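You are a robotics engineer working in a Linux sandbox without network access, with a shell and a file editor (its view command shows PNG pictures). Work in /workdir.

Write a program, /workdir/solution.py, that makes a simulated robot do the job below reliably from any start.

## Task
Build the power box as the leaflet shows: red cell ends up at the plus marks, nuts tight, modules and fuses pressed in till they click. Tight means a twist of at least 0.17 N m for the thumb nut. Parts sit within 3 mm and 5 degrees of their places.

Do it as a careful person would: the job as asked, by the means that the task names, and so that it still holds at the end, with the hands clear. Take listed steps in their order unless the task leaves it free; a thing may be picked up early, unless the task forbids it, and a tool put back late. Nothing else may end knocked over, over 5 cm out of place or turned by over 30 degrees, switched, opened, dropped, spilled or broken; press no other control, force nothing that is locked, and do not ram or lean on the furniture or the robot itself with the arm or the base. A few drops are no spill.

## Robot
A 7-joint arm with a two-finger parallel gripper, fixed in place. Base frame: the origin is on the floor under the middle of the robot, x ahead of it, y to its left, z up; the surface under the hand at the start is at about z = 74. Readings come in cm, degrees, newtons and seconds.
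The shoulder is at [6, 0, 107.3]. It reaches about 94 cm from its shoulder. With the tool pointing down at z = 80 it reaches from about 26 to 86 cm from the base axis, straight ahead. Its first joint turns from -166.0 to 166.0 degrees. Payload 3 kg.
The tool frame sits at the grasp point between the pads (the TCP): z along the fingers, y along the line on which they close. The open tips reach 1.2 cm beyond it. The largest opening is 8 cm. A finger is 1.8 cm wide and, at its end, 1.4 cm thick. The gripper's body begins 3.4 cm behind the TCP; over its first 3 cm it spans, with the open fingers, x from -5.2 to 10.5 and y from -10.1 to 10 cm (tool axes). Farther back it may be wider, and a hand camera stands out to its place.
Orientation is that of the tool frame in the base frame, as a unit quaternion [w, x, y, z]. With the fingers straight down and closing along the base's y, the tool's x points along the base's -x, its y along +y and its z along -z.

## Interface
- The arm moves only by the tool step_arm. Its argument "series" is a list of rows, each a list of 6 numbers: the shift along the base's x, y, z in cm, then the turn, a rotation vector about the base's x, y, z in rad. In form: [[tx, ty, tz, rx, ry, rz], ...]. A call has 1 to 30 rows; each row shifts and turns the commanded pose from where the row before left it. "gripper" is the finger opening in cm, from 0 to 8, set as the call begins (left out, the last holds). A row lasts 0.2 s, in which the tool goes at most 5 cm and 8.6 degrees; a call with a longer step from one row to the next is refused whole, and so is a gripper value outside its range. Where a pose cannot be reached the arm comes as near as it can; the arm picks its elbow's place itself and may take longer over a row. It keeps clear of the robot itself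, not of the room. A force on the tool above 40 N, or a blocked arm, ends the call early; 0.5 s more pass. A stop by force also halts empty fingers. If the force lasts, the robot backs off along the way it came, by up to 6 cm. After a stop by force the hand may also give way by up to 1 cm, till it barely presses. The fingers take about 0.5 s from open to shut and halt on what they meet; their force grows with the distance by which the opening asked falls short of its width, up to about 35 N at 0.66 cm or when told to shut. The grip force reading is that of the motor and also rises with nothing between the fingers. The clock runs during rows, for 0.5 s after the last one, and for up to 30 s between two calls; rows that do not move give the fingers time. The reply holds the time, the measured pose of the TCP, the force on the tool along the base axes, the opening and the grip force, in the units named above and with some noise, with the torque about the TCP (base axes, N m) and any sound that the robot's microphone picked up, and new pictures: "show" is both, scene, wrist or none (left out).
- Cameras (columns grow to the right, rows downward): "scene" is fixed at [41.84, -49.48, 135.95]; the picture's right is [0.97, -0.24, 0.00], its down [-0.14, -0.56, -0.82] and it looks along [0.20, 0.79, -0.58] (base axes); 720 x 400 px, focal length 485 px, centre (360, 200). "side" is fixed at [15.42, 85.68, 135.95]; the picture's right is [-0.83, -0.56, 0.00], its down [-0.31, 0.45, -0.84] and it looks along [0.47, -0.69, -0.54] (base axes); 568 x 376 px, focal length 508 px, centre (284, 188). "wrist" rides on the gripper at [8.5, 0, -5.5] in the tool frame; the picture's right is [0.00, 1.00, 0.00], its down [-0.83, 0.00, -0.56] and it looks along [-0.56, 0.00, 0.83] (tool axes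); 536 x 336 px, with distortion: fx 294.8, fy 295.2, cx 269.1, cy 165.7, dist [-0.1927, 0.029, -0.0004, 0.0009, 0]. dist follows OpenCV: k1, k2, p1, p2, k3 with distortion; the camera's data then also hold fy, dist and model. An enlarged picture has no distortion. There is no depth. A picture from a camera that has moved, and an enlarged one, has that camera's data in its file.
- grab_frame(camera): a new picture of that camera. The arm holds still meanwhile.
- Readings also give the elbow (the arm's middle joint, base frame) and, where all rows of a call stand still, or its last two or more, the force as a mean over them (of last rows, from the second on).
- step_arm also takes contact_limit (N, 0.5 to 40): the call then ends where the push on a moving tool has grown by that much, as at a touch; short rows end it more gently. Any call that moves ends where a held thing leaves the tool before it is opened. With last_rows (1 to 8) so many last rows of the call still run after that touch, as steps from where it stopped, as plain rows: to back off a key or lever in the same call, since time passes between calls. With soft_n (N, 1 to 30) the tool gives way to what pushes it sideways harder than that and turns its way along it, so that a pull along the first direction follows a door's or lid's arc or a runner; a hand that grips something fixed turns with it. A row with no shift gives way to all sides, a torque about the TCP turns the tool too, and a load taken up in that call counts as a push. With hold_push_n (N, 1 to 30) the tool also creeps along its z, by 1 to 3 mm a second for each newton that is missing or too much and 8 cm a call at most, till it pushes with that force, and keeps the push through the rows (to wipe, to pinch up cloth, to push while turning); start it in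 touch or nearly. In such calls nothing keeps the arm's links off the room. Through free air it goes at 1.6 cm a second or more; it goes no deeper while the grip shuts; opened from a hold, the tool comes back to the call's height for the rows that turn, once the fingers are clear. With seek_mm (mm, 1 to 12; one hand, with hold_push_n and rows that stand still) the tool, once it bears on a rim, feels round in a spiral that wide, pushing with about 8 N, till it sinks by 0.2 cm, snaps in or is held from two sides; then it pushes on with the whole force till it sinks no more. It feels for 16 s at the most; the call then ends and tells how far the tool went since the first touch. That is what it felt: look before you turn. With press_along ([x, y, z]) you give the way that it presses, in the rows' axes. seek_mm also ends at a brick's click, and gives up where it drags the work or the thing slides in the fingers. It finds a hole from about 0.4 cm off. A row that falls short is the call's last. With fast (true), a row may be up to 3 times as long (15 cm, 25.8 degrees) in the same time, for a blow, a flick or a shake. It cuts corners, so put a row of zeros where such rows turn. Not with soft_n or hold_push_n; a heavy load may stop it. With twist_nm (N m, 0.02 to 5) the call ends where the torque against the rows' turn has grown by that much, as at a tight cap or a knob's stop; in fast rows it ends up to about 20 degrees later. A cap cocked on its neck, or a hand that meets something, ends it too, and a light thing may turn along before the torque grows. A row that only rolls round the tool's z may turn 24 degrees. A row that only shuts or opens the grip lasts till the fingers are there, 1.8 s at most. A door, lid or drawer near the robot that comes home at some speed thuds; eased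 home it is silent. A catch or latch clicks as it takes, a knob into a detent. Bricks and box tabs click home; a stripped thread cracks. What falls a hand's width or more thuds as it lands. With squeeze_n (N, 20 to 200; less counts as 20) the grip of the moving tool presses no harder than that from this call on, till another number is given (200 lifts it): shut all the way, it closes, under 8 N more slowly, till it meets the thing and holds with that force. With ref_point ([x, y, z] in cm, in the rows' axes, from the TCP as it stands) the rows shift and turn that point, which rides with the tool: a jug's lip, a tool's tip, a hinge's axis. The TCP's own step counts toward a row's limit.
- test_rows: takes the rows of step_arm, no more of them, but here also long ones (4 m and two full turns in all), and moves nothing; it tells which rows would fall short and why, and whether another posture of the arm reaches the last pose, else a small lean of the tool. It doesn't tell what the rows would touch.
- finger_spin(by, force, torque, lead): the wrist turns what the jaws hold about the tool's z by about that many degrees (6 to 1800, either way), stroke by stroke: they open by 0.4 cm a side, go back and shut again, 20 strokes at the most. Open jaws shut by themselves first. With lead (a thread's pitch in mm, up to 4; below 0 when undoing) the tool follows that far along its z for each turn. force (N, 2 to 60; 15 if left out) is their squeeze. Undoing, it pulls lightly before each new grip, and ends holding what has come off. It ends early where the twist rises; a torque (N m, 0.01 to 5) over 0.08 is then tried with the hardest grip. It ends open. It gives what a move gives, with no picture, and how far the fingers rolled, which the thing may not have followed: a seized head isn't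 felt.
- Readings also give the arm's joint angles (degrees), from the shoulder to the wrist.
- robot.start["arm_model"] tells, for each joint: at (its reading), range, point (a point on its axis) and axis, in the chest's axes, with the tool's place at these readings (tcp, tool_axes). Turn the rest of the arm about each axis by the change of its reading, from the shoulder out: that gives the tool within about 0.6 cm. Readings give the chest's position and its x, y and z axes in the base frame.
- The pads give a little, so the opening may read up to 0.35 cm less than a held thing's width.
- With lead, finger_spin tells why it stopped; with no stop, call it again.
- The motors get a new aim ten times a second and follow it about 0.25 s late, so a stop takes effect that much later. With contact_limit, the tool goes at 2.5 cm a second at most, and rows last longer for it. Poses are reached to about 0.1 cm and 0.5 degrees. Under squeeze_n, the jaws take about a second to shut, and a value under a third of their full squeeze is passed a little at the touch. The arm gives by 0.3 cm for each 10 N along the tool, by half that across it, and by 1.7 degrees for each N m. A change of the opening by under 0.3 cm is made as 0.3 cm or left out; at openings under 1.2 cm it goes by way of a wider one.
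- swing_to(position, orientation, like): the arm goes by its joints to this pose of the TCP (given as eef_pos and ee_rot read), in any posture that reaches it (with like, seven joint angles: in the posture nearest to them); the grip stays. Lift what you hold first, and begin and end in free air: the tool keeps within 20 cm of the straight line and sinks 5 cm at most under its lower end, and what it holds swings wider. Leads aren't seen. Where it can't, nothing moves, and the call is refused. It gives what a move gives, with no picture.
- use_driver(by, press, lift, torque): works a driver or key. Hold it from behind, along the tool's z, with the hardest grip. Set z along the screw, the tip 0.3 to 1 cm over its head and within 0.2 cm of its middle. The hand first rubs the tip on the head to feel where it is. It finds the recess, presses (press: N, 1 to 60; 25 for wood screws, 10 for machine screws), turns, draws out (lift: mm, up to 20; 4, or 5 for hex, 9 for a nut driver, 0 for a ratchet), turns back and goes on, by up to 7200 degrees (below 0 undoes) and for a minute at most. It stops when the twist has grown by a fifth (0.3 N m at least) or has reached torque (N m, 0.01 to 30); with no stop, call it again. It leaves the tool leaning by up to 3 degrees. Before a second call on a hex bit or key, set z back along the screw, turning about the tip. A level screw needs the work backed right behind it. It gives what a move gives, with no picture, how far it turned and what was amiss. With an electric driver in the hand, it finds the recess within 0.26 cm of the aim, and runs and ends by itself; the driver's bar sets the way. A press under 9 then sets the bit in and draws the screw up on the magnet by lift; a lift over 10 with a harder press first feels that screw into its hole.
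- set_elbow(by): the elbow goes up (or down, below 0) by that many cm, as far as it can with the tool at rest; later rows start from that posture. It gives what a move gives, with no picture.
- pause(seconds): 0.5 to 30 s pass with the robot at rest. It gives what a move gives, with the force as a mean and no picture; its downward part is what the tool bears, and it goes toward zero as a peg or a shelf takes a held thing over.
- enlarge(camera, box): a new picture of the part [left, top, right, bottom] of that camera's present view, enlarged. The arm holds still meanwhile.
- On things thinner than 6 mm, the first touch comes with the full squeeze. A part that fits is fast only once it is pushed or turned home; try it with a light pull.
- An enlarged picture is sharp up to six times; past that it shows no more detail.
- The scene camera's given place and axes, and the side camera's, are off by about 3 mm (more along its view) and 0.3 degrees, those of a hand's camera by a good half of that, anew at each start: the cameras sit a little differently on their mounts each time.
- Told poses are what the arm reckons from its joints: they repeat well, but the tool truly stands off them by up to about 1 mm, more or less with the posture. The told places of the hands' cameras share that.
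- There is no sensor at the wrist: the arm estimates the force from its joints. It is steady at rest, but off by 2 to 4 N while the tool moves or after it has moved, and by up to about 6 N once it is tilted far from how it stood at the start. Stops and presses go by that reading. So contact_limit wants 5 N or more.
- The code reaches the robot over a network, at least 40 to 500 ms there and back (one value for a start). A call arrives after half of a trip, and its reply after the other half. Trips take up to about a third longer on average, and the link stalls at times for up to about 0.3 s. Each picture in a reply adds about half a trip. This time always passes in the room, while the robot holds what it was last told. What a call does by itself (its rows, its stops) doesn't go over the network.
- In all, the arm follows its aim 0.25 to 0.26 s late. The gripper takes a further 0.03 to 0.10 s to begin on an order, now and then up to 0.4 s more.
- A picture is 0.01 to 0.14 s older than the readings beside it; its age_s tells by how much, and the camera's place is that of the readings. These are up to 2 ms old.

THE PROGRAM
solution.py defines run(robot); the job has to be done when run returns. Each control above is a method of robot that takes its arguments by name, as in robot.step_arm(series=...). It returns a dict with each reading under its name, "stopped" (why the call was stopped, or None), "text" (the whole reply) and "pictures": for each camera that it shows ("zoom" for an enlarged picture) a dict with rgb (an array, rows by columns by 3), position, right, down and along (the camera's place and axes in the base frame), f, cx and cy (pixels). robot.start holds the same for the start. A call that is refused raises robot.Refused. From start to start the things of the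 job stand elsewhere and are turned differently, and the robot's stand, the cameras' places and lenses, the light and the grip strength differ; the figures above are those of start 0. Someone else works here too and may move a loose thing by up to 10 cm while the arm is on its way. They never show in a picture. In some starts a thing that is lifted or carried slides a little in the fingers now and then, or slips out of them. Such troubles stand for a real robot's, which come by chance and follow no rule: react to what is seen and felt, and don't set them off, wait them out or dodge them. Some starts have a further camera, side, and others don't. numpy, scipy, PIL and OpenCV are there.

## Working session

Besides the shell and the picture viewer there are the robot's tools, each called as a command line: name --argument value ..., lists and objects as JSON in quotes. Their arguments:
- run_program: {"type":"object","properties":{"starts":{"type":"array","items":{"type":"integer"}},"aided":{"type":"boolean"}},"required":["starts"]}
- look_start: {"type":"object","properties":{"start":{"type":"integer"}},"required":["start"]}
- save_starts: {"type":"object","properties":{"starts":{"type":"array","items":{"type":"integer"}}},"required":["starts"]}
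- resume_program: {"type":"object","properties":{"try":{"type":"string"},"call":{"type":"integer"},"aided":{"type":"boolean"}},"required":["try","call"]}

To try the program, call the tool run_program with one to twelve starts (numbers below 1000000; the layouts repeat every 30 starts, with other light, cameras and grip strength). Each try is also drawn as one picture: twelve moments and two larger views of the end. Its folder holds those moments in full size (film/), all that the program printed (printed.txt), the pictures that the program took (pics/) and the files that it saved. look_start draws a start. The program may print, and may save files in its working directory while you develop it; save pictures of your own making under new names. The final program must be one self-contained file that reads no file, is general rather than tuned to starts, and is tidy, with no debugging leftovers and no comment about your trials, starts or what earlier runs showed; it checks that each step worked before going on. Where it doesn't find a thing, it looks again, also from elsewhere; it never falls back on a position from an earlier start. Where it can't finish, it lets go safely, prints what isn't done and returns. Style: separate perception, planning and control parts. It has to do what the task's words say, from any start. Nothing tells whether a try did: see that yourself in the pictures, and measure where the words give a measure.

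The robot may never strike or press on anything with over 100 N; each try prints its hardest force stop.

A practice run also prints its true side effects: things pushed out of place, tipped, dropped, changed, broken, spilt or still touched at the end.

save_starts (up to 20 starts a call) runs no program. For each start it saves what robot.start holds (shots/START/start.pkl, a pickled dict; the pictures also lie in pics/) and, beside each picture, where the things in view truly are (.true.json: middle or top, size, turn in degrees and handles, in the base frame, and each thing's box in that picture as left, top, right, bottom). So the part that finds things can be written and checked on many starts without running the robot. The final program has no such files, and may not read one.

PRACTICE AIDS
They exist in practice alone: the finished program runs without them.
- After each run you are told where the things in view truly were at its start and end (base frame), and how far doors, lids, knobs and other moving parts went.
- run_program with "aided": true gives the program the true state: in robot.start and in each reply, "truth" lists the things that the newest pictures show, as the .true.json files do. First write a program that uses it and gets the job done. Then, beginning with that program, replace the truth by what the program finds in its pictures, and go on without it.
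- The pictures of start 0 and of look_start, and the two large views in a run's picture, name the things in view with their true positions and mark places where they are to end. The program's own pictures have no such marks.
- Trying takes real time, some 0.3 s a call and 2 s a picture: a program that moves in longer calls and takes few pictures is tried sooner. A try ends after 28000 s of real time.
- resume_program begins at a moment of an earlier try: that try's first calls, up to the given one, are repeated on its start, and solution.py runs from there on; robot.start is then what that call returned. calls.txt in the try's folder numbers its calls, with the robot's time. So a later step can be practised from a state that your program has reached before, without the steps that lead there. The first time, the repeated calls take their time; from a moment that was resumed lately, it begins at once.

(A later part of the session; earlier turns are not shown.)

```bash
cd /workdir && ls && wc -l src/*.py && ls runs | tail -12
```

```text
dev
pics
runs
shots
solution.py
src
start0
view
   149 src/10_geometry.py
   220 src/20_models.py
   188 src/30_vision.py
    23 src/35_calibration.py
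   195 src/40_finding.py
   231 src/45_scene.py
    44 src/47_checks.py
    86 src/50_kinematics.py
    74 src/55_room.py
   241 src/60_transfers.py
   221 src/65_steps.py
   102 src/70_arm.py
   110 src/75_lookout.py
   272 src/80_hand.py
    95 src/90_job.py
  2251 total
031_start1
031_start2
031_start5
031_start7
032_start5
033_start5
034_start2
035_start2
036_start0
036_start10
036_start12
036_start8
```

```bash
cd /workdir && cat src/10_geometry.py src/20_models.py
```

```text
"""Builds the power box: cells, links, clamp plate, thumb nuts, modules, fuses.

Lengths are in cm, angles in degrees, and poses are 4 x 4 matrices in the base frame.
The file has five parts: geometry, models, perception, planning and control, and the job.
"""
import itertools

import cv2
import numpy as np
from scipy.spatial import ConvexHull, cKDTree
from scipy.spatial.transform import Rotation


# ======================================================================================
# Geometry
# ======================================================================================

X, Y, Z = np.eye(3)
LOG = []


class Trouble(Exception):
    """A step did not work out; the text says what was seen or felt."""


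def unit(v):
    return np.asarray(v, float) / np.linalg.norm(v)


def turn(axis, degrees):
    """The pose that turns about an axis through the origin."""
    return pose(rotation=Rotation.from_rotvec(unit(axis) * np.radians(degrees)).as_matrix())


def pose(position=(0, 0, 0), rotation=np.eye(3)):
    m = np.eye(4)
    m[:3, :3], m[:3, 3] = rotation, position
    return m


def shift(x=0.0, y=0.0, z=0.0):
    return pose((x, y, z))


def raised(where, height):
    return shift(z=height) @ where


def inverse(m):
    return pose(-m[:3, :3].T @ m[:3, 3], m[:3, :3].T)


def apply(m, points):
    return np.asarray(points, float) @ m[:3, :3].T + m[:3, 3]


def nudged(m, step):
    """The pose shifted by step[:3] and turned about its own origin by the vector step[3:]."""
    return pose(m[:3, 3] + step[:3], Rotation.from_rotvec(step[3:]).as_matrix() @ m[:3, :3])


def difference(a, b):
    """The step for which nudged(a, step) is b."""
    return np.r_[b[:3, 3] - a[:3, 3], Rotation.from_matrix(b[:3, :3] @ a[:3, :3].T).as_rotvec()]


def apart(a, b):
    """Distance and angle between two poses."""
    step = difference(a, b)
    return np.linalg.norm(step[:3]), np.degrees(np.linalg.norm(step[3:]))


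def between(a, b, length, angle):
    """Poses on the straight way from a to b (without a), at most a length and an angle apart."""
    far, wide = apart(a, b)
    count = int(max(1, np.ceil(far / length), np.ceil(wide / angle)))
    step = difference(a, b)
    return [nudged(a, step * (i + 1) / count) for i in range(count)]


def heading(v):
    return np.degrees(np.arctan2(v[1], v[0]))


def wrapped(degrees):
    return (degrees + 180.0) % 360.0 - 180.0


def angle_between(a, b):
    return np.degrees(np.arccos(np.clip(unit(a) @ unit(b), -1, 1)))


class Solid:
    """A convex body of one colour. A mark is a flat print or the mouth of a hole."""

    def __init__(self, vertices, colour, mark=False):
        self.vertices, self.colour, self.mark = np.asarray(vertices, float), colour, mark
        self.planes = np.unique(ConvexHull(self.vertices).equations.round(7), axis=0)
        self.low, self.high = self.vertices.min(0), self.vertices.max(0)

    def entry(self, origin, rays):
        """How far along each ray the body begins; infinite where the ray misses it."""
        slope = rays @ self.planes[:, :3].T
        slope[np.abs(slope) < 1e-9] = 1e-9
        reach = -(self.planes[:, :3] @ origin + self.planes[:, 3]) / slope
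        near = np.where(slope < 0, reach, -np.inf).max(1)
        far = np.where(slope > 0, reach, np.inf).min(1)
        return np.where((near <= far) & (near > 0), near, np.inf)

    def distance(self, points):
        """A lower bound of each point's distance from the body; negative inside."""
        return (points @ self.planes[:, :3].T + self.planes[:, 3]).max(1)


def block(x, y, z, colour, bevel=0.0, mark=False):
    """A box over three ranges, with bevelled edges."""
    middle = np.mean([x, y, z], axis=1)
    half = np.abs(np.diff([x, y, z], axis=1)).ravel() / 2
    signs = np.array(list(itertools.product((-1, 1), repeat=3)))
    insets = bevel * (1 - np.eye(3)) if bevel else np.zeros((1, 3))
    return Solid(np.vstack([middle + signs * (half - inset) for inset in insets]), colour, mark)


def drum(radius, z, colour, bevels=(0.0, 0.0), at=(0.0, 0.0), mark=False, sides=32):
    """An upright cylinder over a range of z, with bevelled rims."""
    rings = [(radius, z[0] + bevels[0]), (radius, z[1] - bevels[1])]
    rings += [(radius - bevel, end) for bevel, end in zip(bevels, z) if bevel]
    a = np.arange(sides) * 2 * np.pi / sides
    return Solid(np.vstack([np.c_[at[0] + r * np.cos(a), at[1] + r * np.sin(a), np.full(sides, h)]
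                            for r, h in rings]), colour, mark)


def film(level, layer=1):
    """The range of z of a mark on a face; a negative layer lies under the face."""
    return tuple(sorted((level + 0.002 * (layer - np.sign(layer)), level + 0.002 * layer)))


def disc(radius, level, colour, layer=1, at=(0.0, 0.0)):
    return drum(radius, film(level, layer), colour, at=at, mark=True, sides=32 if radius > 1 else 20)


def patch(at, size, level, colour, layer=1):
    x, y = [(c - s / 2, c + s / 2) for c, s in zip(at, size)]
    return block(x, y, film(level, layer), colour, mark=True)


def span(size):
    return (-size / 2, size / 2)


# ======================================================================================
# Models of the parts and of the hand
# ======================================================================================

# Each colour's look beside a mid-grey table, and the family that it is sorted into.
COLOURS = {
    "table": ((105, 105, 105), "grey"), "grey": ((100, 100, 100), "grey"), "white": ((165, 165, 165), "grey"),
    "paper": ((165, 165, 165), None), "steel": ((100, 100, 100), "grey"), "brass": ((120, 88, 12), "yellow"),
    "yellow": ((185, 145, 15), "yellow"), "dull yellow": ((120, 88, 12), "yellow"),
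    "pale yellow": ((145, 130, 80), "yellow"), "well": ((70, 48, 12), None),
    "red": ((160, 35, 28), "red"), "red hole": ((70, 18, 14), None),
    "blue": ((45, 100, 150), "blue"), "navy": ((35, 70, 145), "blue"), "green": ((25, 115, 40), "green"),
    "orange": ((190, 85, 12), "orange"), "copper": ((125, 52, 15), "orange"),
    "black": ((42, 42, 42), "dark"), "black hole": ((14, 14, 14), "dark"), "unknown": (None, None),
}
COLOUR_NAMES = list(COLOURS)
FAMILIES = ["dark", "red", "orange", "yellow", "green", "blue", "grey", None]
VIVID = 6                        # the families before this index stand out from the table

DECK = 4.45                      # the case's top face over the table
WELL_FLOOR = 1.5
POST_TOP = 11.55
POST_X = (-8.6, -3.0)
WELLS = [(x, y) for x in POST_X for y in (2.3, -2.3)]
MODULE_HOLES = {"usb module": (3.7, 3.0), "lamp module": (9.1, 3.0)}
FUSE_SLOTS = {"yellow fuse": (2.8, -3.5), "green fuse": (6.3, -3.5), "orange fuse": (9.8, -3.5)}
HOLDER_SLOTS = (-4.0, 0.0, 4.0)
HOLDER_TOP, HOLDER_FLOOR = 2.2, 0.4
CELL_LENGTH, LINK_HEIGHT, PLATE_HEIGHT, NUT_HEIGHT = 7.0, 1.3, 1.0, 1.7
MODULE_STEM, MODULE_HEIGHT, FUSE_HEIGHT = 3.0, 4.0, 3.4


def surface_points(solids, spacing):
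    """Points spread over the faces and edges of solids, for clearance checks."""
    clouds = []
    for solid in solids:
        for a, b, c in solid.vertices[ConvexHull(solid.vertices).simplices]:
            n = int(np.ceil(2 * max(np.linalg.norm(b - a), np.linalg.norm(c - a)) / spacing))
            i, j = np.nonzero(np.add.outer(np.arange(n + 1), np.arange(n + 1)) <= n)
            clouds.append(a + np.outer(i / n, b - a) + np.outer(j / n, c - a))
    cloud = np.vstack(clouds)
    cloud = cloud[np.argsort(-np.linalg.norm(cloud - cloud.mean(0), axis=1))]
    return cloud[np.unique(np.floor(cloud / spacing), axis=0, return_index=True)[1]]


def skin_of(solids, spacing):
    """Points over a thing's outside, their normals (as long as their areas are large) and their families."""
    corners = np.vstack([s.vertices for s in solids])
    low, size = corners.min(0), np.ptp(corners, axis=0)
    counts = np.maximum(np.round(size / spacing), 2).astype(int)
    points, normals, families = [], [], []
    for axis, side in itertools.product(range(3), (-1, 1)):
        flat = np.where(np.arange(3) == axis, 1, counts)
        origin = low + size / 2 + side * 1e4 * np.eye(3)[axis]
        rays = low + (np.indices(flat).reshape(3, -1).T + 0.5) * size / flat - origin
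        entries = np.array([s.entry(origin, rays) for s in solids])
        for ray, entry, solid in zip(rays, entries.min(0), [solids[i] for i in entries.argmin(0)]):
            if np.isfinite(entry):
                points.append(origin + entry * ray)
                normal = solid.planes[np.argmax(solid.planes @ np.r_[points[-1], 1.0]), :3]
                normals.append(normal * abs(normal[axis]) * np.prod(size / flat) / size[axis])
                families.append(FAMILIES.index(COLOURS[solid.colour][1]))
    return np.array(points, np.float32), np.array(normals, np.float32), np.array(families)


class Kind:
    """One sort of thing: its shape, the ways it can rest, and how many of them there are.

    'period' is the turn about its own z after which it looks the same; 0 for a round thing.
    """

    def __init__(self, name, solids, period, tilts=(), count=1, spacing=0.25):
        self.name, self.solids, self.period, self.count = name, solids, period, count
        self.body = [s for s in solids if not s.mark]
        self.corners = np.vstack([s.vertices for s in self.body])
        self.middle = (self.corners.min(0) + self.corners.max(0)) / 2
        self.radius = np.linalg.norm(self.corners - self.middle, axis=1).max()
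        self.points = surface_points(self.body, spacing)
        self.skin, self.normals, self.families = skin_of(solids, 0.23 * self.radius ** 0.68)
        self.rests = [self.resting(tilt) for tilt in (np.eye(4),) + tuple(tilts)]

    def resting(self, tilt):
        """The tilted thing with its middle over the origin and its lowest point at z = 0."""
        x, y, _ = apply(tilt, self.middle)
        return shift(-x, -y, -apply(tilt, self.corners)[:, 2].min()) @ tilt


def case_solids():
    solids = [block(span(25.0), span(14.0), (0.0, 1.2), "black"),
              block(span(24.6), span(13.6), (1.2, DECK - 0.002), "dull yellow"),
              patch((0, 0), (24.6, 13.6), DECK - 0.002, "yellow")]
    solids += [disc(1.667, DECK, "well", at=at) for at in WELLS]
    solids += [disc(1.45, DECK, "well", at=at) for at in MODULE_HOLES.values()]
    solids += [patch(at, (1.0, 3.0), DECK, "well") for at in FUSE_SLOTS.values()]
    return solids + [drum(0.33, (DECK, POST_TOP), "unknown", at=(x, 0), sides=12) for x in POST_X]


def cell_solids():
    top = CELL_LENGTH
    return [drum(1.605, (0.0, 5.64), "blue", (0.12, 0.0)), drum(1.605, (5.64, top - 0.14), "red"),
            drum(1.605, (top - 0.14, top), "blue", (0.0, 0.12)), disc(1.3, 0.0, "grey", -1),
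            disc(1.48, top, "red"), disc(0.71, top, "grey", 2)]


def link_solids():
    return [block(span(1.82), span(6.6), (0.0, 0.25), "copper", 0.03),
            block(span(1.72), span(2.8), (0.25, LINK_HEIGHT), "black", 0.04),
            disc(0.38, LINK_HEIGHT, "black hole"), disc(0.38, 0.0, "red hole", -1)]


def plate_solids():
    holes = [disc(0.38, level, "red hole", layer, (x, 0))
             for x in (-2.8, 2.8) for level, layer in ((PLATE_HEIGHT, 1), (0.0, -1))]
    return [block(span(9.6), span(3.6), (0.0, PLATE_HEIGHT), "red", 0.04)] + holes


def nut_solids():
    return [drum(0.72, (0.0, 0.5), "brass"), drum(1.24, (0.5, NUT_HEIGHT), "black", (0.1, 0.1)),
            disc(0.34, NUT_HEIGHT, "black hole"), disc(0.34, 0.0, "black hole", -1)]


def module_solids(colour):
    return [drum(1.4, (0.0, MODULE_STEM), "black", (0.1, 0.0)),
            drum(1.803, (MODULE_STEM, MODULE_HEIGHT), colour, (0.0, 0.12))]


def usb_solids():
    sockets = [patch((0, y), (1.31, 0.55), MODULE_HEIGHT, "black hole") for y in (-0.5, 0.5)]
    tongues = [patch((0, y + 0.086), (1.12, 0.2), MODULE_HEIGHT, "white", 2) for y in (-0.5, 0.5)]
    return module_solids("navy") + sockets + tongues


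def lamp_solids():
    rings = ((1.155, "white"), (0.955, "black"), (0.304, "white"))
    return module_solids("black") + [disc(r, MODULE_HEIGHT, c, i + 1) for i, (r, c) in enumerate(rings)]


def fuse_solids(colour):
    blades = [block(span(0.1), (side * 0.36, side * 1.16), (0.0, 1.2), "steel") for side in (-1, 1)]
    return blades + [block(span(0.9), span(2.9), (1.2, FUSE_HEIGHT), colour, 0.06)]


def holder_solids():
    slots = [patch((x, 0), (1.08, 3.09), HOLDER_TOP, "black hole") for x in HOLDER_SLOTS]
    return [block(span(11.6), span(5.0), (0.0, HOLDER_TOP), "black", 0.04)] + slots


def leaflet_solids():
    """A board that leans back from its lower edge, which runs along x; it faces -y."""
    drawings = [("dull yellow", [(7.7, 1.2), (19.8, 1.2), (19.8, 7.9), (7.7, 7.9)]),
                ("dull yellow", [(-5.4, 3.8), (-4.2, 6.8), (0.3, 7.1), (5.8, 5.8), (5.8, 4.5), (4.0, 1.5)]),
                ("dull yellow", [(-18.2, 21.1), (-16.5, 24.8), (-8.5, 22.9), (-8.5, 21.8), (-10.2, 19.3)]),
                ("pale yellow", [(-20.1, 3.2), (-20.1, 4.8), (-15.0, 7.2), (-9.2, 5.6), (-9.2, 4.4), (-11.5, 0.9)]),
                ("pale yellow", [(7.1, 9.8), (7.1, 12.1), (11.6, 14.3), (16.5, 13.1), (16.5, 12.0), (15.3, 9.8)]),
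                ("pale yellow", [(-3.8, 20.9), (-3.2, 22.5), (0.3, 23.1), (4.2, 22.2), (3.9, 20.7), (2.6, 19.3)])]

    def sheet(outline, z, colour, mark):
        return Solid(apply(turn(X, 60.4), [(x, y, level) for x, y in outline for level in z]), colour, mark)

    return ([sheet(list(itertools.product(span(42.0), (0.0, 30.1))), (-0.3, 0.0), "paper", False)]
            + [sheet(outline, film(0.0), colour, True) for colour, outline in drawings])


UPSIDE_DOWN, ON_X_FACE, ON_Y_FACE = turn(X, 180), turn(Y, 90), turn(X, 90)
CASE = Kind("case", case_solids(), 360, spacing=0.4)
LEAFLET = Kind("leaflet", leaflet_solids(), 360, spacing=1.2)
HOLDER = Kind("fuse holder", holder_solids(), 180, spacing=0.3)
CELL = Kind("cell", cell_solids(), 0, (UPSIDE_DOWN, ON_X_FACE), 4)
LINK = Kind("copper link", link_solids(), 180, (UPSIDE_DOWN, ON_X_FACE), 2)
PLATE = Kind("clamp plate", plate_solids(), 180, (ON_Y_FACE,))
NUT = Kind("thumb nut", nut_solids(), 0, (UPSIDE_DOWN, ON_X_FACE), 2)
USB = Kind("usb module", usb_solids(), 360, (UPSIDE_DOWN, turn(Y, 82)))
LAMP = Kind("lamp module", lamp_solids(), 0, (UPSIDE_DOWN, turn(Y, 82)))
FUSES = [Kind(colour + " fuse", fuse_solids(colour), 180, (UPSIDE_DOWN, ON_X_FACE, ON_Y_FACE))
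         for colour in ("yellow", "green", "orange")]
LARGE_KINDS = [CASE, LEAFLET]
KINDS = LARGE_KINDS + [HOLDER, PLATE, CELL, USB, LINK, LAMP, NUT] + FUSES

# The wrist camera's nominal pose in the tool frame.
MOUNT = pose((8.5, 0.0, -5.5), np.c_[Y, -unit((12.5, 0, 8.5)), unit((-8.5, 0, 12.5))])
TIP = 1.17                       # how far the finger tips reach beyond the TCP
PAD_MIDDLE = 0.3


def pad_solids(gap):
    """The finger ends as the wrist camera sees them."""
    solids = []
    for side in (-1, 1):
        inner, back, outer = [side * (gap / 2 + t) for t in (0.0, 0.974, 1.464)]
        solids += [block(span(1.644), (inner, back), (-0.585, 1.003), "black"),
                   block((0.52, 0.822), (back, outer), (-0.585, 1.003), "white"),
                   Solid([(x, y + side * flare, z) for x in (-0.85, 0.95) for y in (back - 0.15 * side, outer + 0.1 * side)
                          for flare, z in ((0.0, -0.586), (1.3, -2.6))], "unknown")]
    return solids


def finger_solids(gap):
    solids = []
    for side in (-1, 1):
        inner, outer = side * gap / 2, side * (gap / 2 + 1.47)
        end = [(x * w, y, z) for x in (-1, 1) for y in (inner, outer) for w, z in ((0.66, TIP), (0.87, 0.95), (0.9, -0.6))]
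        shank = [(x * w, inner + side * t, z) for x in (-1, 1)
                 for w, z, thickness in ((0.95, -0.6, (0.8, 1.6)), (1.05, -2.5, (1.2, 2.7)), (1.05, -3.4, (1.2, 2.7)))
                 for t in thickness]
        solids += [Solid(end, "black"), Solid(shank, "white")]
    return solids


def hand_solids():
    palm = [(x * w, y * 10.2, z) for x in (-1, 1) for y in (-1, 1) for w, z in ((1.6, -3.4), (2.3, -5.7), (3.1, -10.0), (3.1, -12.5))]
    camera = block(span(2.7), span(2.5), (-2.9, 0.05), "black")
    bracket = [(x, y, z + t) for x, z in ((8.6, -7.4), (2.5, -9.6)) for y in (-0.8, 0.8) for t in (-0.6, 0.6)]
    return [Solid(palm, "white"), block((-5.25, -2.0), span(3.4), (-9.0, -4.65), "black"),
            Solid(apply(MOUNT, camera.vertices), "black"), Solid(bracket, "black"),
            drum(4.6, (-19.0, -11.0), "white", sides=12), block(span(7.0), (-10.0, 10.0), (-15.5, -11.0), "white")]


HAND = hand_solids()
```

```bash
cd /workdir && cat src/30_vision.py src/35_calibration.py src/40_finding.py
```

```text
# ======================================================================================
# Perception: pictures, and fitting models to their edges
# ======================================================================================

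def features(rgb):
    """Colour shares, which shading leaves alone, and the logarithm of the brightness."""
    total = rgb.sum(-1, keepdims=True) + 24.0
    return np.concatenate([3.0 * (rgb + 8.0) / total, np.log(total)], -1).astype(np.float32)


def colour_steps():
    """For each pair of colours, the weights that read their difference in features as 1."""
    table = np.full((len(COLOURS), len(COLOURS), 4), np.nan, np.float32)
    for (i, (a, _)), (j, (b, _)) in itertools.product(enumerate(COLOURS.values()), repeat=2):
        if a and b:
            change = features(np.array(a, float)) - features(np.array(b, float))
            if np.linalg.norm(change) > 0.2:
                weights = change * (1, 1, 1, 0.15 if np.linalg.norm(change[:3]) > 0.45 else 1)
                table[i, j] = weights / (weights @ change)
    return table


COLOUR_STEPS = colour_steps()


class View:
    """A picture without distortion, with the pose of its camera (x right, y down, z ahead)."""

    def __init__(self, picture, gap, gain=(1.0, 1.0, 1.0), mounting=np.eye(4)):
        axes = np.c_[picture["right"], picture["down"], picture["along"]]
        self.told = pose(picture["position"], Rotation.from_matrix(axes).as_matrix())
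        self.camera = self.told @ mounting
        self.fingers = (pad_solids(gap), self.told @ inverse(MOUNT))
        self.f, self.centre = picture["f"], np.array([picture["cx"], picture["cy"]]) - 0.5
        self.rgb = np.asarray(picture["rgb"], np.float32) * np.float32(gain)
        self.size = np.array(self.rgb.shape[1::-1])
        self.features = features(cv2.GaussianBlur(self.rgb, (0, 0), 0.8))

    @property
    def origin(self):
        return self.camera[:3, 3]

    def project(self, points):
        local = (np.asarray(points, float) - self.origin) @ self.camera[:3, :3]
        return self.f * local[..., :2] / np.maximum(local[..., 2:], 0.5) + self.centre

    def rays(self, pixels):
        flat = (np.asarray(pixels, float) - self.centre) / self.f
        return np.concatenate([flat, np.ones_like(flat[..., :1])], -1) @ self.camera[:3, :3].T

    def on_level(self, pixels, z):
        rays = self.rays(pixels)
        return self.origin + rays * ((z - self.origin[2]) / np.minimum(rays[..., 2:], -1e-3))

    def scale(self, point):
        """Pixels to the cm at a point."""
        return self.f / max((point - self.origin) @ self.camera[:3, 2], 1.0)

    def shows(self, pixels, border=0.0):
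        return ((pixels >= border) & (pixels <= self.size - 1 - border)).all(-1)


def sample(image, pixels):
    return cv2.remap(image, pixels[..., 0].astype(np.float32), pixels[..., 1].astype(np.float32),
                     cv2.INTER_LINEAR, borderMode=cv2.BORDER_REPLICATE)


def trace(view, pixels, bodies):
    """The solid that each pixel shows among (solids, pose) pairs, or None for the table."""
    rays = view.rays(pixels)
    depth, hit = np.full(len(pixels), np.inf), np.full(len(pixels), -1)
    every = []
    for solids, where in bodies:
        origin, local = apply(inverse(where), view.origin), rays @ where[:3, :3]
        for solid in solids:
            outline = view.project(apply(where, solid.vertices))
            near = np.flatnonzero(((pixels >= outline.min(0)) & (pixels <= outline.max(0))).all(1))
            if len(near):
                entry = solid.entry(origin, local[near])
                nearer = entry < depth[near]
                depth[near[nearer]], hit[near[nearer]] = entry[nearer], len(every)
            every.append(solid)
    return hit, every


def expected_edges(view, solids, where, others, spacing=5.0):
    """Points on a model's visible colour edges, their outward normals and the change of colour."""
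    owner, ends, share, normals = [], [], [], []
    for index, solid in enumerate(solids):
        flat = view.project(apply(where, solid.vertices))
        ring = cv2.convexHull(flat.astype(np.float32), returnPoints=False).ravel()
        following = np.roll(ring, -1)
        sides = flat[following] - flat[ring]
        lengths = np.linalg.norm(sides, axis=1) + 1e-9
        total = np.cumsum(lengths)
        along = np.arange(spacing / 2, total[-1], max(spacing, total[-1] / 200))
        side = np.searchsorted(total, along)
        owner.append(np.full(len(side), index))
        ends.append(np.c_[ring[side], following[side]])
        share.append(1 - (total[side] - along) / lengths[side])
        normals.append(sides[side][:, ::-1] * (1, -1) / lengths[side, None])
    points = np.vstack([s.vertices[e[:, 0]] * (1 - t[:, None]) + s.vertices[e[:, 1]] * t[:, None]
                        for s, e, t in zip(solids, ends, share)])
    owner, normals = np.concatenate(owner), np.vstack(normals)
    pixels = view.project(apply(where, points))
    probes = np.vstack([pixels + normals * step for step in (-0.7, -2.5, 0.7, 3.0)])
    hit, every = trace(view, probes, [(solids, where)] + list(others))
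    colours = np.array([COLOUR_NAMES.index(s.colour) for s in every] + [COLOUR_NAMES.index("table")])
    inner, deep, outer, wide = colours[hit].reshape(4, -1)
    keep = ((hit[:len(owner)] == owner) & (inner == deep) & (outer == wide) & view.shows(pixels, 4)
            & np.isfinite(COLOUR_STEPS[inner, outer, 0]))
    source = np.c_[owner, np.vstack(ends), np.concatenate(share)]
    return points[keep], normals[keep], COLOUR_STEPS[inner, outer][keep], source[keep]


def locate_edges(view, pixels, normals, changes, reach):
    """Where the expected change of colour lies along each normal, and whether it was found."""
    steps = np.arange(-np.ceil(reach) - 4, np.ceil(reach) + 5)
    lines = pixels[:, None] + normals[:, None] * steps[None, :, None]
    aside = normals[:, None, ::-1] * (1.2, -1.2)
    profile = sum(sample(view.features, lines + k * aside) for k in (-1, 0, 1)) / 3
    level = np.einsum("nkc,nc->nk", profile, changes)
    rise = (level[:, :-4] - level[:, 4:])[:, 2:-2] * view.shows(lines[:, 4:-4], 2)
    peak = (rise >= np.roll(rise, 1, 1)) & (rise >= np.roll(rise, -1, 1))
    weight = np.minimum(rise, 0.9) * peak * np.exp(-0.5 * (steps[4:-4] / (0.9 * reach)) ** 2)
    best, rows = weight.argmax(1), np.arange(len(pixels))
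    fine = np.arange(-2.75, 3.0, 0.5)
    lines = pixels[:, None] + normals[:, None] * (steps[4:-4][best, None] + fine)[..., None]
    colour = sum(sample(view.rgb, lines + k * aside) for k in (-1, 0, 1)) / 3
    inner, outer = colour[:, :2].mean(1), colour[:, -2:].mean(1)
    contrast = inner - outer
    share = np.einsum("nkc,nc->nk", colour - outer[:, None], contrast) / ((contrast ** 2).sum(1, keepdims=True) + 1e-6)
    offset = steps[4:-4][best] - 3.0 + 0.5 * np.clip(share, -0.1, 1.1).sum(1)
    return offset, (rise[rows, best] > 0.22) & (weight[rows, best] > 0)


class Edges:
    """A model's edge points together with the places where a picture shows them."""

    def __init__(self, view, solids, where, others, reach):
        points, normals, changes, source = expected_edges(view, solids, where, others)
        self.view, self.expected = view, len(points)
        found, offset = np.zeros(0, bool), np.zeros(0)
        pixels = view.project(apply(where, points))
        if self.expected:
            offset, found = locate_edges(view, pixels, normals, changes, reach)
        self.points, self.normals, self.source = points[found], normals[found], source[found]
        self.seen = (pixels + normals * offset[:, None])[found]

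    def misfit(self, where):
        return ((self.view.project(apply(where, self.points)) - self.seen) * self.normals).sum(1)

    def support(self, where, within):
        return np.sum(np.abs(self.misfit(where)) < within) / max(self.expected, 12)


def robust_solve(misfit, start, spread, tolerance, rounds, worth=60.0):
    """Least squares that discounts outliers.

    'spread' is each unknown's prior spread about zero; the misfits count as 'worth' independent ones at most.
    """
    x = np.array(start, float)
    for _ in range(rounds):
        r = misfit(x)
        slopes = np.stack([(misfit(x + 1e-4 * e) - r) / 1e-4 for e in np.eye(len(x))], 1)
        weights = min(1.0, worth / max(len(r), 1)) / (1 + (r / tolerance) ** 2) ** 2 / max(tolerance, 0.7) ** 2
        normal = slopes.T @ (slopes * weights[:, None]) + np.diag(1 / spread ** 2)
        x -= np.linalg.solve(normal, slopes.T @ (weights * r) + x / spread ** 2)
    return x


def fit(view, solids, guess, freedom, others=(), reach=0.4, axes=np.eye(3), within=0.045):
    """Moves a model onto its edges. 'freedom' holds the prior spreads along and about 'axes'.

    Returns the pose and the share of the expected edges that the picture shows within a distance.
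    """
    spread = np.r_[freedom[:3], np.radians(freedom[3:])]

    def moved(x):
        return nudged(guess, np.r_[axes @ x[:3], axes @ x[3:]])

    x, scale = np.zeros(6), view.scale(guess[:3, 3])
    for pixels in np.geomspace(max(reach * scale, 3.0), 3.0, 4):
        edges = Edges(view, solids, moved(x), others, pixels)
        x = robust_solve(lambda v: edges.misfit(moved(v)), x, spread, max(0.45 * pixels, 1.0), 4)
    return moved(x), edges.support(moved(x), max(1.3, within * scale))

def calibrate(pad_views, case_views, case):
    """How the camera truly sits on the hand, and the case's pose, from all the views together.

    'pad_views' are (view, finger gap) pairs; 'case_views' are (view, other bodies) pairs.
    """
    x = np.zeros(12)
    spread = np.r_[[0.2] * 3, np.radians([0.5] * 3), 1.0, 1.0, 0.5, 1e-4, 1e-4, 0.05]

    def place(v):
        for view, _ in pad_views + case_views:
            view.camera = view.told @ nudged(np.eye(4), v[:6])
        return [view.told @ inverse(MOUNT) for view, _ in pad_views] + [nudged(case, v[6:])] * len(case_views)

    models = [(view, pad_solids(gap), ()) for view, gap in pad_views]
    models += [(view, CASE.solids, others) for view, others in case_views]
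    for reach in (14.0, 8.0, 5.0, 3.0, 3.0):
        edges = [Edges(view, solids, where, others, reach) for (view, solids, others), where in zip(models, place(x))]
        x = robust_solve(lambda v: np.concatenate([e.misfit(where) for e, where in zip(edges, place(v))]),
                         x, spread, max(0.45 * reach, 1.0), 4, 600.0)
    support = min(e.support(where, 2.0) for e, where in zip(edges, place(x)))
    return nudged(np.eye(4), x[:6]), nudged(case, x[6:]), support



# ======================================================================================
# Perception: finding things by their colours and outlines
# ======================================================================================

HUES = {"red": (-25.0, 12.0), "orange": (12.0, 35.0), "yellow": (33.0, 75.0), "green": (75.0, 175.0), "blue": (175.0, 270.0)}


def ramp(values, zero, one):
    return np.clip((values - zero) / (one - zero), 0.0, 1.0)


def white_balance(rgb):
    """The gain that makes the table, which fills most of the picture, mid-grey."""
    pixels = np.asarray(rgb, np.float32).reshape(-1, 3)
    shares = features(pixels)[:, :3]
    plain = np.abs(shares - np.median(shares, 0)).max(1) < 0.08
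    return 105.0 / np.median(pixels[plain], 0)


def memberships(rgb, scale):
    """How surely each pixel belongs to each vivid family, from 0 to 1; 'scale' is in pixels to the cm."""
    hue, _, value = cv2.split(cv2.cvtColor(rgb, cv2.COLOR_RGB2HSV))
    hue = np.where(hue > 300.0, hue - 360.0, hue)
    vivid = ramp((value - rgb.min(2)) / (0.2 * value + 9.0), 0.7, 1.3)
    grey = (rgb.mean(2) * (1 - vivid)).astype(np.float32)
    wide = int(9.0 * scale) | 1
    table = cv2.blur(cv2.morphologyEx(cv2.blur(grey, (3, 3)), cv2.MORPH_CLOSE, np.ones((wide, wide), np.uint8)), (wide // 2, wide // 2))
    dark = (1 - vivid) * ramp(rgb.mean(2) / np.maximum(table, 70.0), 0.77, 0.55)
    tints = [vivid * ramp(hue, low - 3, low + 3) * ramp(hue, high + 3, high - 3) for low, high in HUES.values()]
    return np.stack([dark] + tints, -1).astype(np.float32)


class Evidence:
    """The colours of a picture that the things known so far do not explain."""

    def __init__(self, view, table):
        self.view, self.table = view, table
        scale = view.scale(view.on_level(view.size / 2, table))
        size = np.round(view.size * min(1.0, 9.0 / scale)).astype(int)
        self.shrink = size / view.size
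        small = cv2.resize(view.rgb, tuple(size), interpolation=cv2.INTER_AREA)
        self.members = memberships(cv2.GaussianBlur(small, (0, 0), 0.6), scale * self.shrink[0])
        self.masks = {}

    def pixels(self, points):
        return (self.view.project(points) + 0.5) * self.shrink - 0.5

    def explained_by(self, solids, where):
        """How far each pixel is accounted for by one body. Things of many colours account for any."""
        key = (id(solids), where.tobytes())
        if key not in self.masks:
            taken = np.zeros(self.members.shape[:2], np.float32)
            for solid in solids:
                corners = apply(where, solid.vertices)
                outline = cv2.convexHull(np.clip(self.pixels(corners) * 8, -1e5, 1e5).astype(np.int32))
                mask = np.zeros(taken.shape, np.uint8)
                cv2.fillConvexPoly(mask, outline, 1, shift=3)
                rim = self.view.scale(corners.mean(0)) * self.shrink[0] * (3.0 if solids is LEAFLET.solids else 0.4)
                cv2.polylines(mask, [outline], True, 1, int(np.clip(rim, 2, 60)), shift=3)
                family = FAMILIES.index(COLOURS[solid.colour][1])
                if family < VIVID:
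                    taken = np.maximum(taken, mask * np.minimum(3 * self.members[..., family], 1))
                elif solid.colour not in ("grey", "steel"):
                    taken = np.maximum(taken, mask)
            self.masks[key] = (taken, solids)
        return self.masks[key][0]

    def discount(self, bodies):
        """Sets what each family gains at each pixel, given the bodies that are known."""
        taken = np.zeros(self.members.shape[:2], np.float32)
        for solids, where in bodies:
            taken = np.maximum(taken, self.explained_by(solids, where))
        self.free = np.pad(1 - taken, 1)
        plain = -0.5 * self.members.max(-1, keepdims=True)
        gains = np.concatenate([2 * self.members - 1, plain, 0 * plain], -1)
        self.gains = np.pad(gains, ((1, 1), (1, 1), (0, 0))) * self.free[..., None]

    def rate(self, kind, poses):
        """For each pose: the area that matches less that which does not, the area open to view, and the whole."""
        poses = np.asarray(poses, np.float32)
        points = kind.skin @ poses[:, :3, :3].transpose(0, 2, 1) + poses[:, None, :3, 3]
        sight = np.einsum("mi,mij->mj", self.view.origin - points.mean(1), poses[:, :3, :3])
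        areas = np.maximum(sight @ kind.normals.T, 0) / np.linalg.norm(sight, axis=1, keepdims=True)
        column, row = np.clip(self.pixels(points) + 1.5, 0, np.array(self.free.shape[::-1]) - 1).astype(int).transpose(2, 0, 1)
        vivid = areas * (kind.families < VIVID)
        return (areas * self.gains[row, column, kind.families]).sum(1), (vivid * self.free[row, column]).sum(1), vivid.sum(1)

    def match(self, kind, where):
        """How well the colours match where the thing is open to view (up to 1), and the share that is."""
        score, open_area, whole = [v[0] for v in self.rate(kind, [where])]
        return score / max(open_area, 0.1 * whole), open_area / whole

    def clutter(self, kind, where):
        """The share of unexplained colour on a ring round a thing; high on floors, doors and drawings."""
        outline = cv2.convexHull(self.pixels(apply(where, kind.corners)).round().astype(np.int32) + 1)
        outside = np.ones(self.free.shape, np.uint8)
        cv2.fillConvexPoly(outside, outline, 0)
        away = cv2.distanceTransform(outside, cv2.DIST_L2, 3) / (self.view.scale(where[:3, 3]) * self.shrink[0])
        ring = self.gains[(away > 0.8) & (away < 2.5), VIVID]
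        return -2 * ring.mean() if len(ring) else 1.0

    def anchors(self):
        """The middles of unexplained patches of colour, the widest first: (width, family, pixel)."""
        found = []
        for family in range(VIVID):
            depth = cv2.distanceTransform((self.gains[..., family] > 0.1).astype(np.uint8), cv2.DIST_L2, 5)
            depth = cv2.GaussianBlur(depth, (0, 0), 0.8)
            peaks = (depth >= cv2.dilate(depth, np.ones((9, 9), np.uint8))) & (depth > 1.2)
            for row, column in np.argwhere(peaks):
                pixel = (np.array([column, row]) - 0.5) / self.shrink - 0.5
                spot = self.view.on_level(pixel, self.table + 1.0)
                width = 2 * depth[row, column] / (self.view.scale(spot) * self.shrink[0])
                if width > (0.25 if FAMILIES[family] == "blue" else 0.7) and spot[0] > 25.0:
                    found.append((width, family, pixel))
        return sorted(found, key=lambda anchor: -anchor[0])

    def unexplained(self, family, pixel):
        column, row = ((pixel + 0.5) * self.shrink + 1.0).astype(int)
        return self.gains[row, column, family] > 0.1

    def guesses(self, kind, rest, level, family, pixel):
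        """Poses of a resting thing that put a family of colours on a pixel; one for each likely heading."""
        turning = 360 if abs(rest[2, 2]) < 0.9 else kind.period if kind is not USB else 0
        step = float(np.clip(40.0 / kind.radius, 5.0, 15.0))
        keys, normals = kind.skin[kind.families == family], kind.normals[kind.families == family]
        ray, best = self.view.rays(pixel), []
        for yaw in np.arange(0.0, max(turning, 1.0), step):
            start = shift(z=level) @ turn(Z, yaw) @ rest
            facing = apply(start, keys[normals @ start[:3, :3].T @ ray < 0])
            facing = facing[::max(1, len(facing) // int(12 + 3 * kind.radius if turning else 100))]
            if len(facing):
                poses = np.repeat(start[None], len(facing), 0)
                poses[:, :3, 3] += self.view.origin + np.outer((facing[:, 2] - self.view.origin[2]) / ray[2], ray) - facing
                scores = self.rate(kind, poses)[0]
                best.append((scores.max(), yaw, poses[scores.argmax()]))
        chosen = []
        for score, yaw, where in sorted(best, key=lambda guess: -guess[0]):
            if score > 0 and len(chosen) < 4 and all(abs(wrapped(yaw - other)) > 50 for other, _ in chosen):
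                chosen.append((yaw, where))
        return [self.climb(kind, where, step if turning else 0.0) for _, where in chosen]

    def climb(self, kind, where, angle):
        """Slides and turns a pose to the best match nearby: (score, pose)."""
        moves = np.array(list(itertools.product((0, -1, 1), (0, -1, 1), (0, -1, 1) if angle else (0,))))
        size, middle = 1.0, apply(where, kind.middle)
        for _ in range(12):
            poses = np.repeat(where[None], len(moves), 0)
            poses[:, :3, 3] -= middle
            poses[:, :3] = Rotation.from_euler("z", 0.5 * size * angle * moves[:, 2:], degrees=True).as_matrix() @ poses[:, :3]
            poses[:, :3, 3] += middle + np.c_[moves[:, :2], np.zeros(len(moves))] * size * (0.2 + 0.05 * kind.radius)
            scores = self.rate(kind, poses)[0]
            where, size = poses[scores.argmax()], size * (0.5 if scores.argmax() == 0 else 1.0)
            middle = apply(where, kind.middle)
            if size < 0.3:
                break
        return scores.max(), where


def blade_evidence(view, where, others):
    """Whether a fuse's bare blades lie where the pose has them: from about -0.4 to 1."""
    sides = [(0.0, side * y, z) for side in (-1, 1) for y in (0.36, 1.16) for z in np.linspace(0.1, 0.9, 7)]
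    tips = [(0.0, side * y, 0.0) for side in (-1, 1) for y in np.linspace(0.45, 1.05, 6)]
    across = np.array([Y] * len(sides) + [Z] * len(tips)) * max(0.1, 1.2 / view.scale(where[:3, 3]))
    pixels = view.project(apply(where, [sides + tips + k * across for k in (-3, -1, 1, 3)]))
    hit = trace(view, pixels.reshape(-1, 2), [(FUSES[0].body[-1:], where)] + list(others))[0].reshape(4, -1)
    bare = ((hit < 0) & view.shows(pixels, 3)).all(0)
    a, b, c, d = sample(view.features[..., 3], pixels)
    evidence = np.mean(bare * (np.minimum(np.abs(c - b - (d - a) / 3) / 0.04, 1.4) - 0.4))
    if where[2, 2] < -0.9:
        colours = sample(view.rgb, view.project(apply(where, [tips + x * X for x in (-0.22, -0.08, 0.0, 0.08, 0.22)])))
        pale = colours.min(-1) > np.maximum(0.5 * colours.max(-1), 45.0)
        striped = pale[1:4].any(0) & ~pale[0] & ~pale[4]
        evidence += np.mean((hit[1, len(sides):] == 0) * np.where(striped, 1.0, -0.4))
    return evidence


def blades_matched(view, where, others):
    """A lying fuse's pose, turned end for end if from above its blades show on the other side of its body."""
    middle = apply(where, FUSES[0].body[-1].vertices.mean(0))
    other = shift(*middle) @ turn(Z, 180) @ shift(*-middle) @ where
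    if abs(where[2, 2]) > 0.5 or angle_between(view.origin - middle, Z) > 50.0:
        return where
    return other if blade_evidence(view, other, others) > blade_evidence(view, where, others) + 0.25 else where


def sockets_matched(view, where):
    """The USB module's pose, turned about its axis till its sockets match the picture best."""
    grid = np.mgrid[-0.9:0.9:37j, -0.9:0.9:37j].reshape(2, -1).T
    points, shade = np.c_[grid, np.full(len(grid), MODULE_HEIGHT)], np.full(len(grid), 0.5)
    for solid in USB.solids[2:]:
        shade[((grid >= solid.low[:2]) & (grid <= solid.high[:2])).all(1)] = 1.5 if solid.colour == "white" else 0.0
    poses = [where @ turn(Z, yaw) for yaw in range(0, 360, 4)]
    seen = sample(view.rgb.mean(2), view.project([apply(p, points) for p in poses]))
    return poses[np.argmax(seen @ (shade - shade.mean()))]
```

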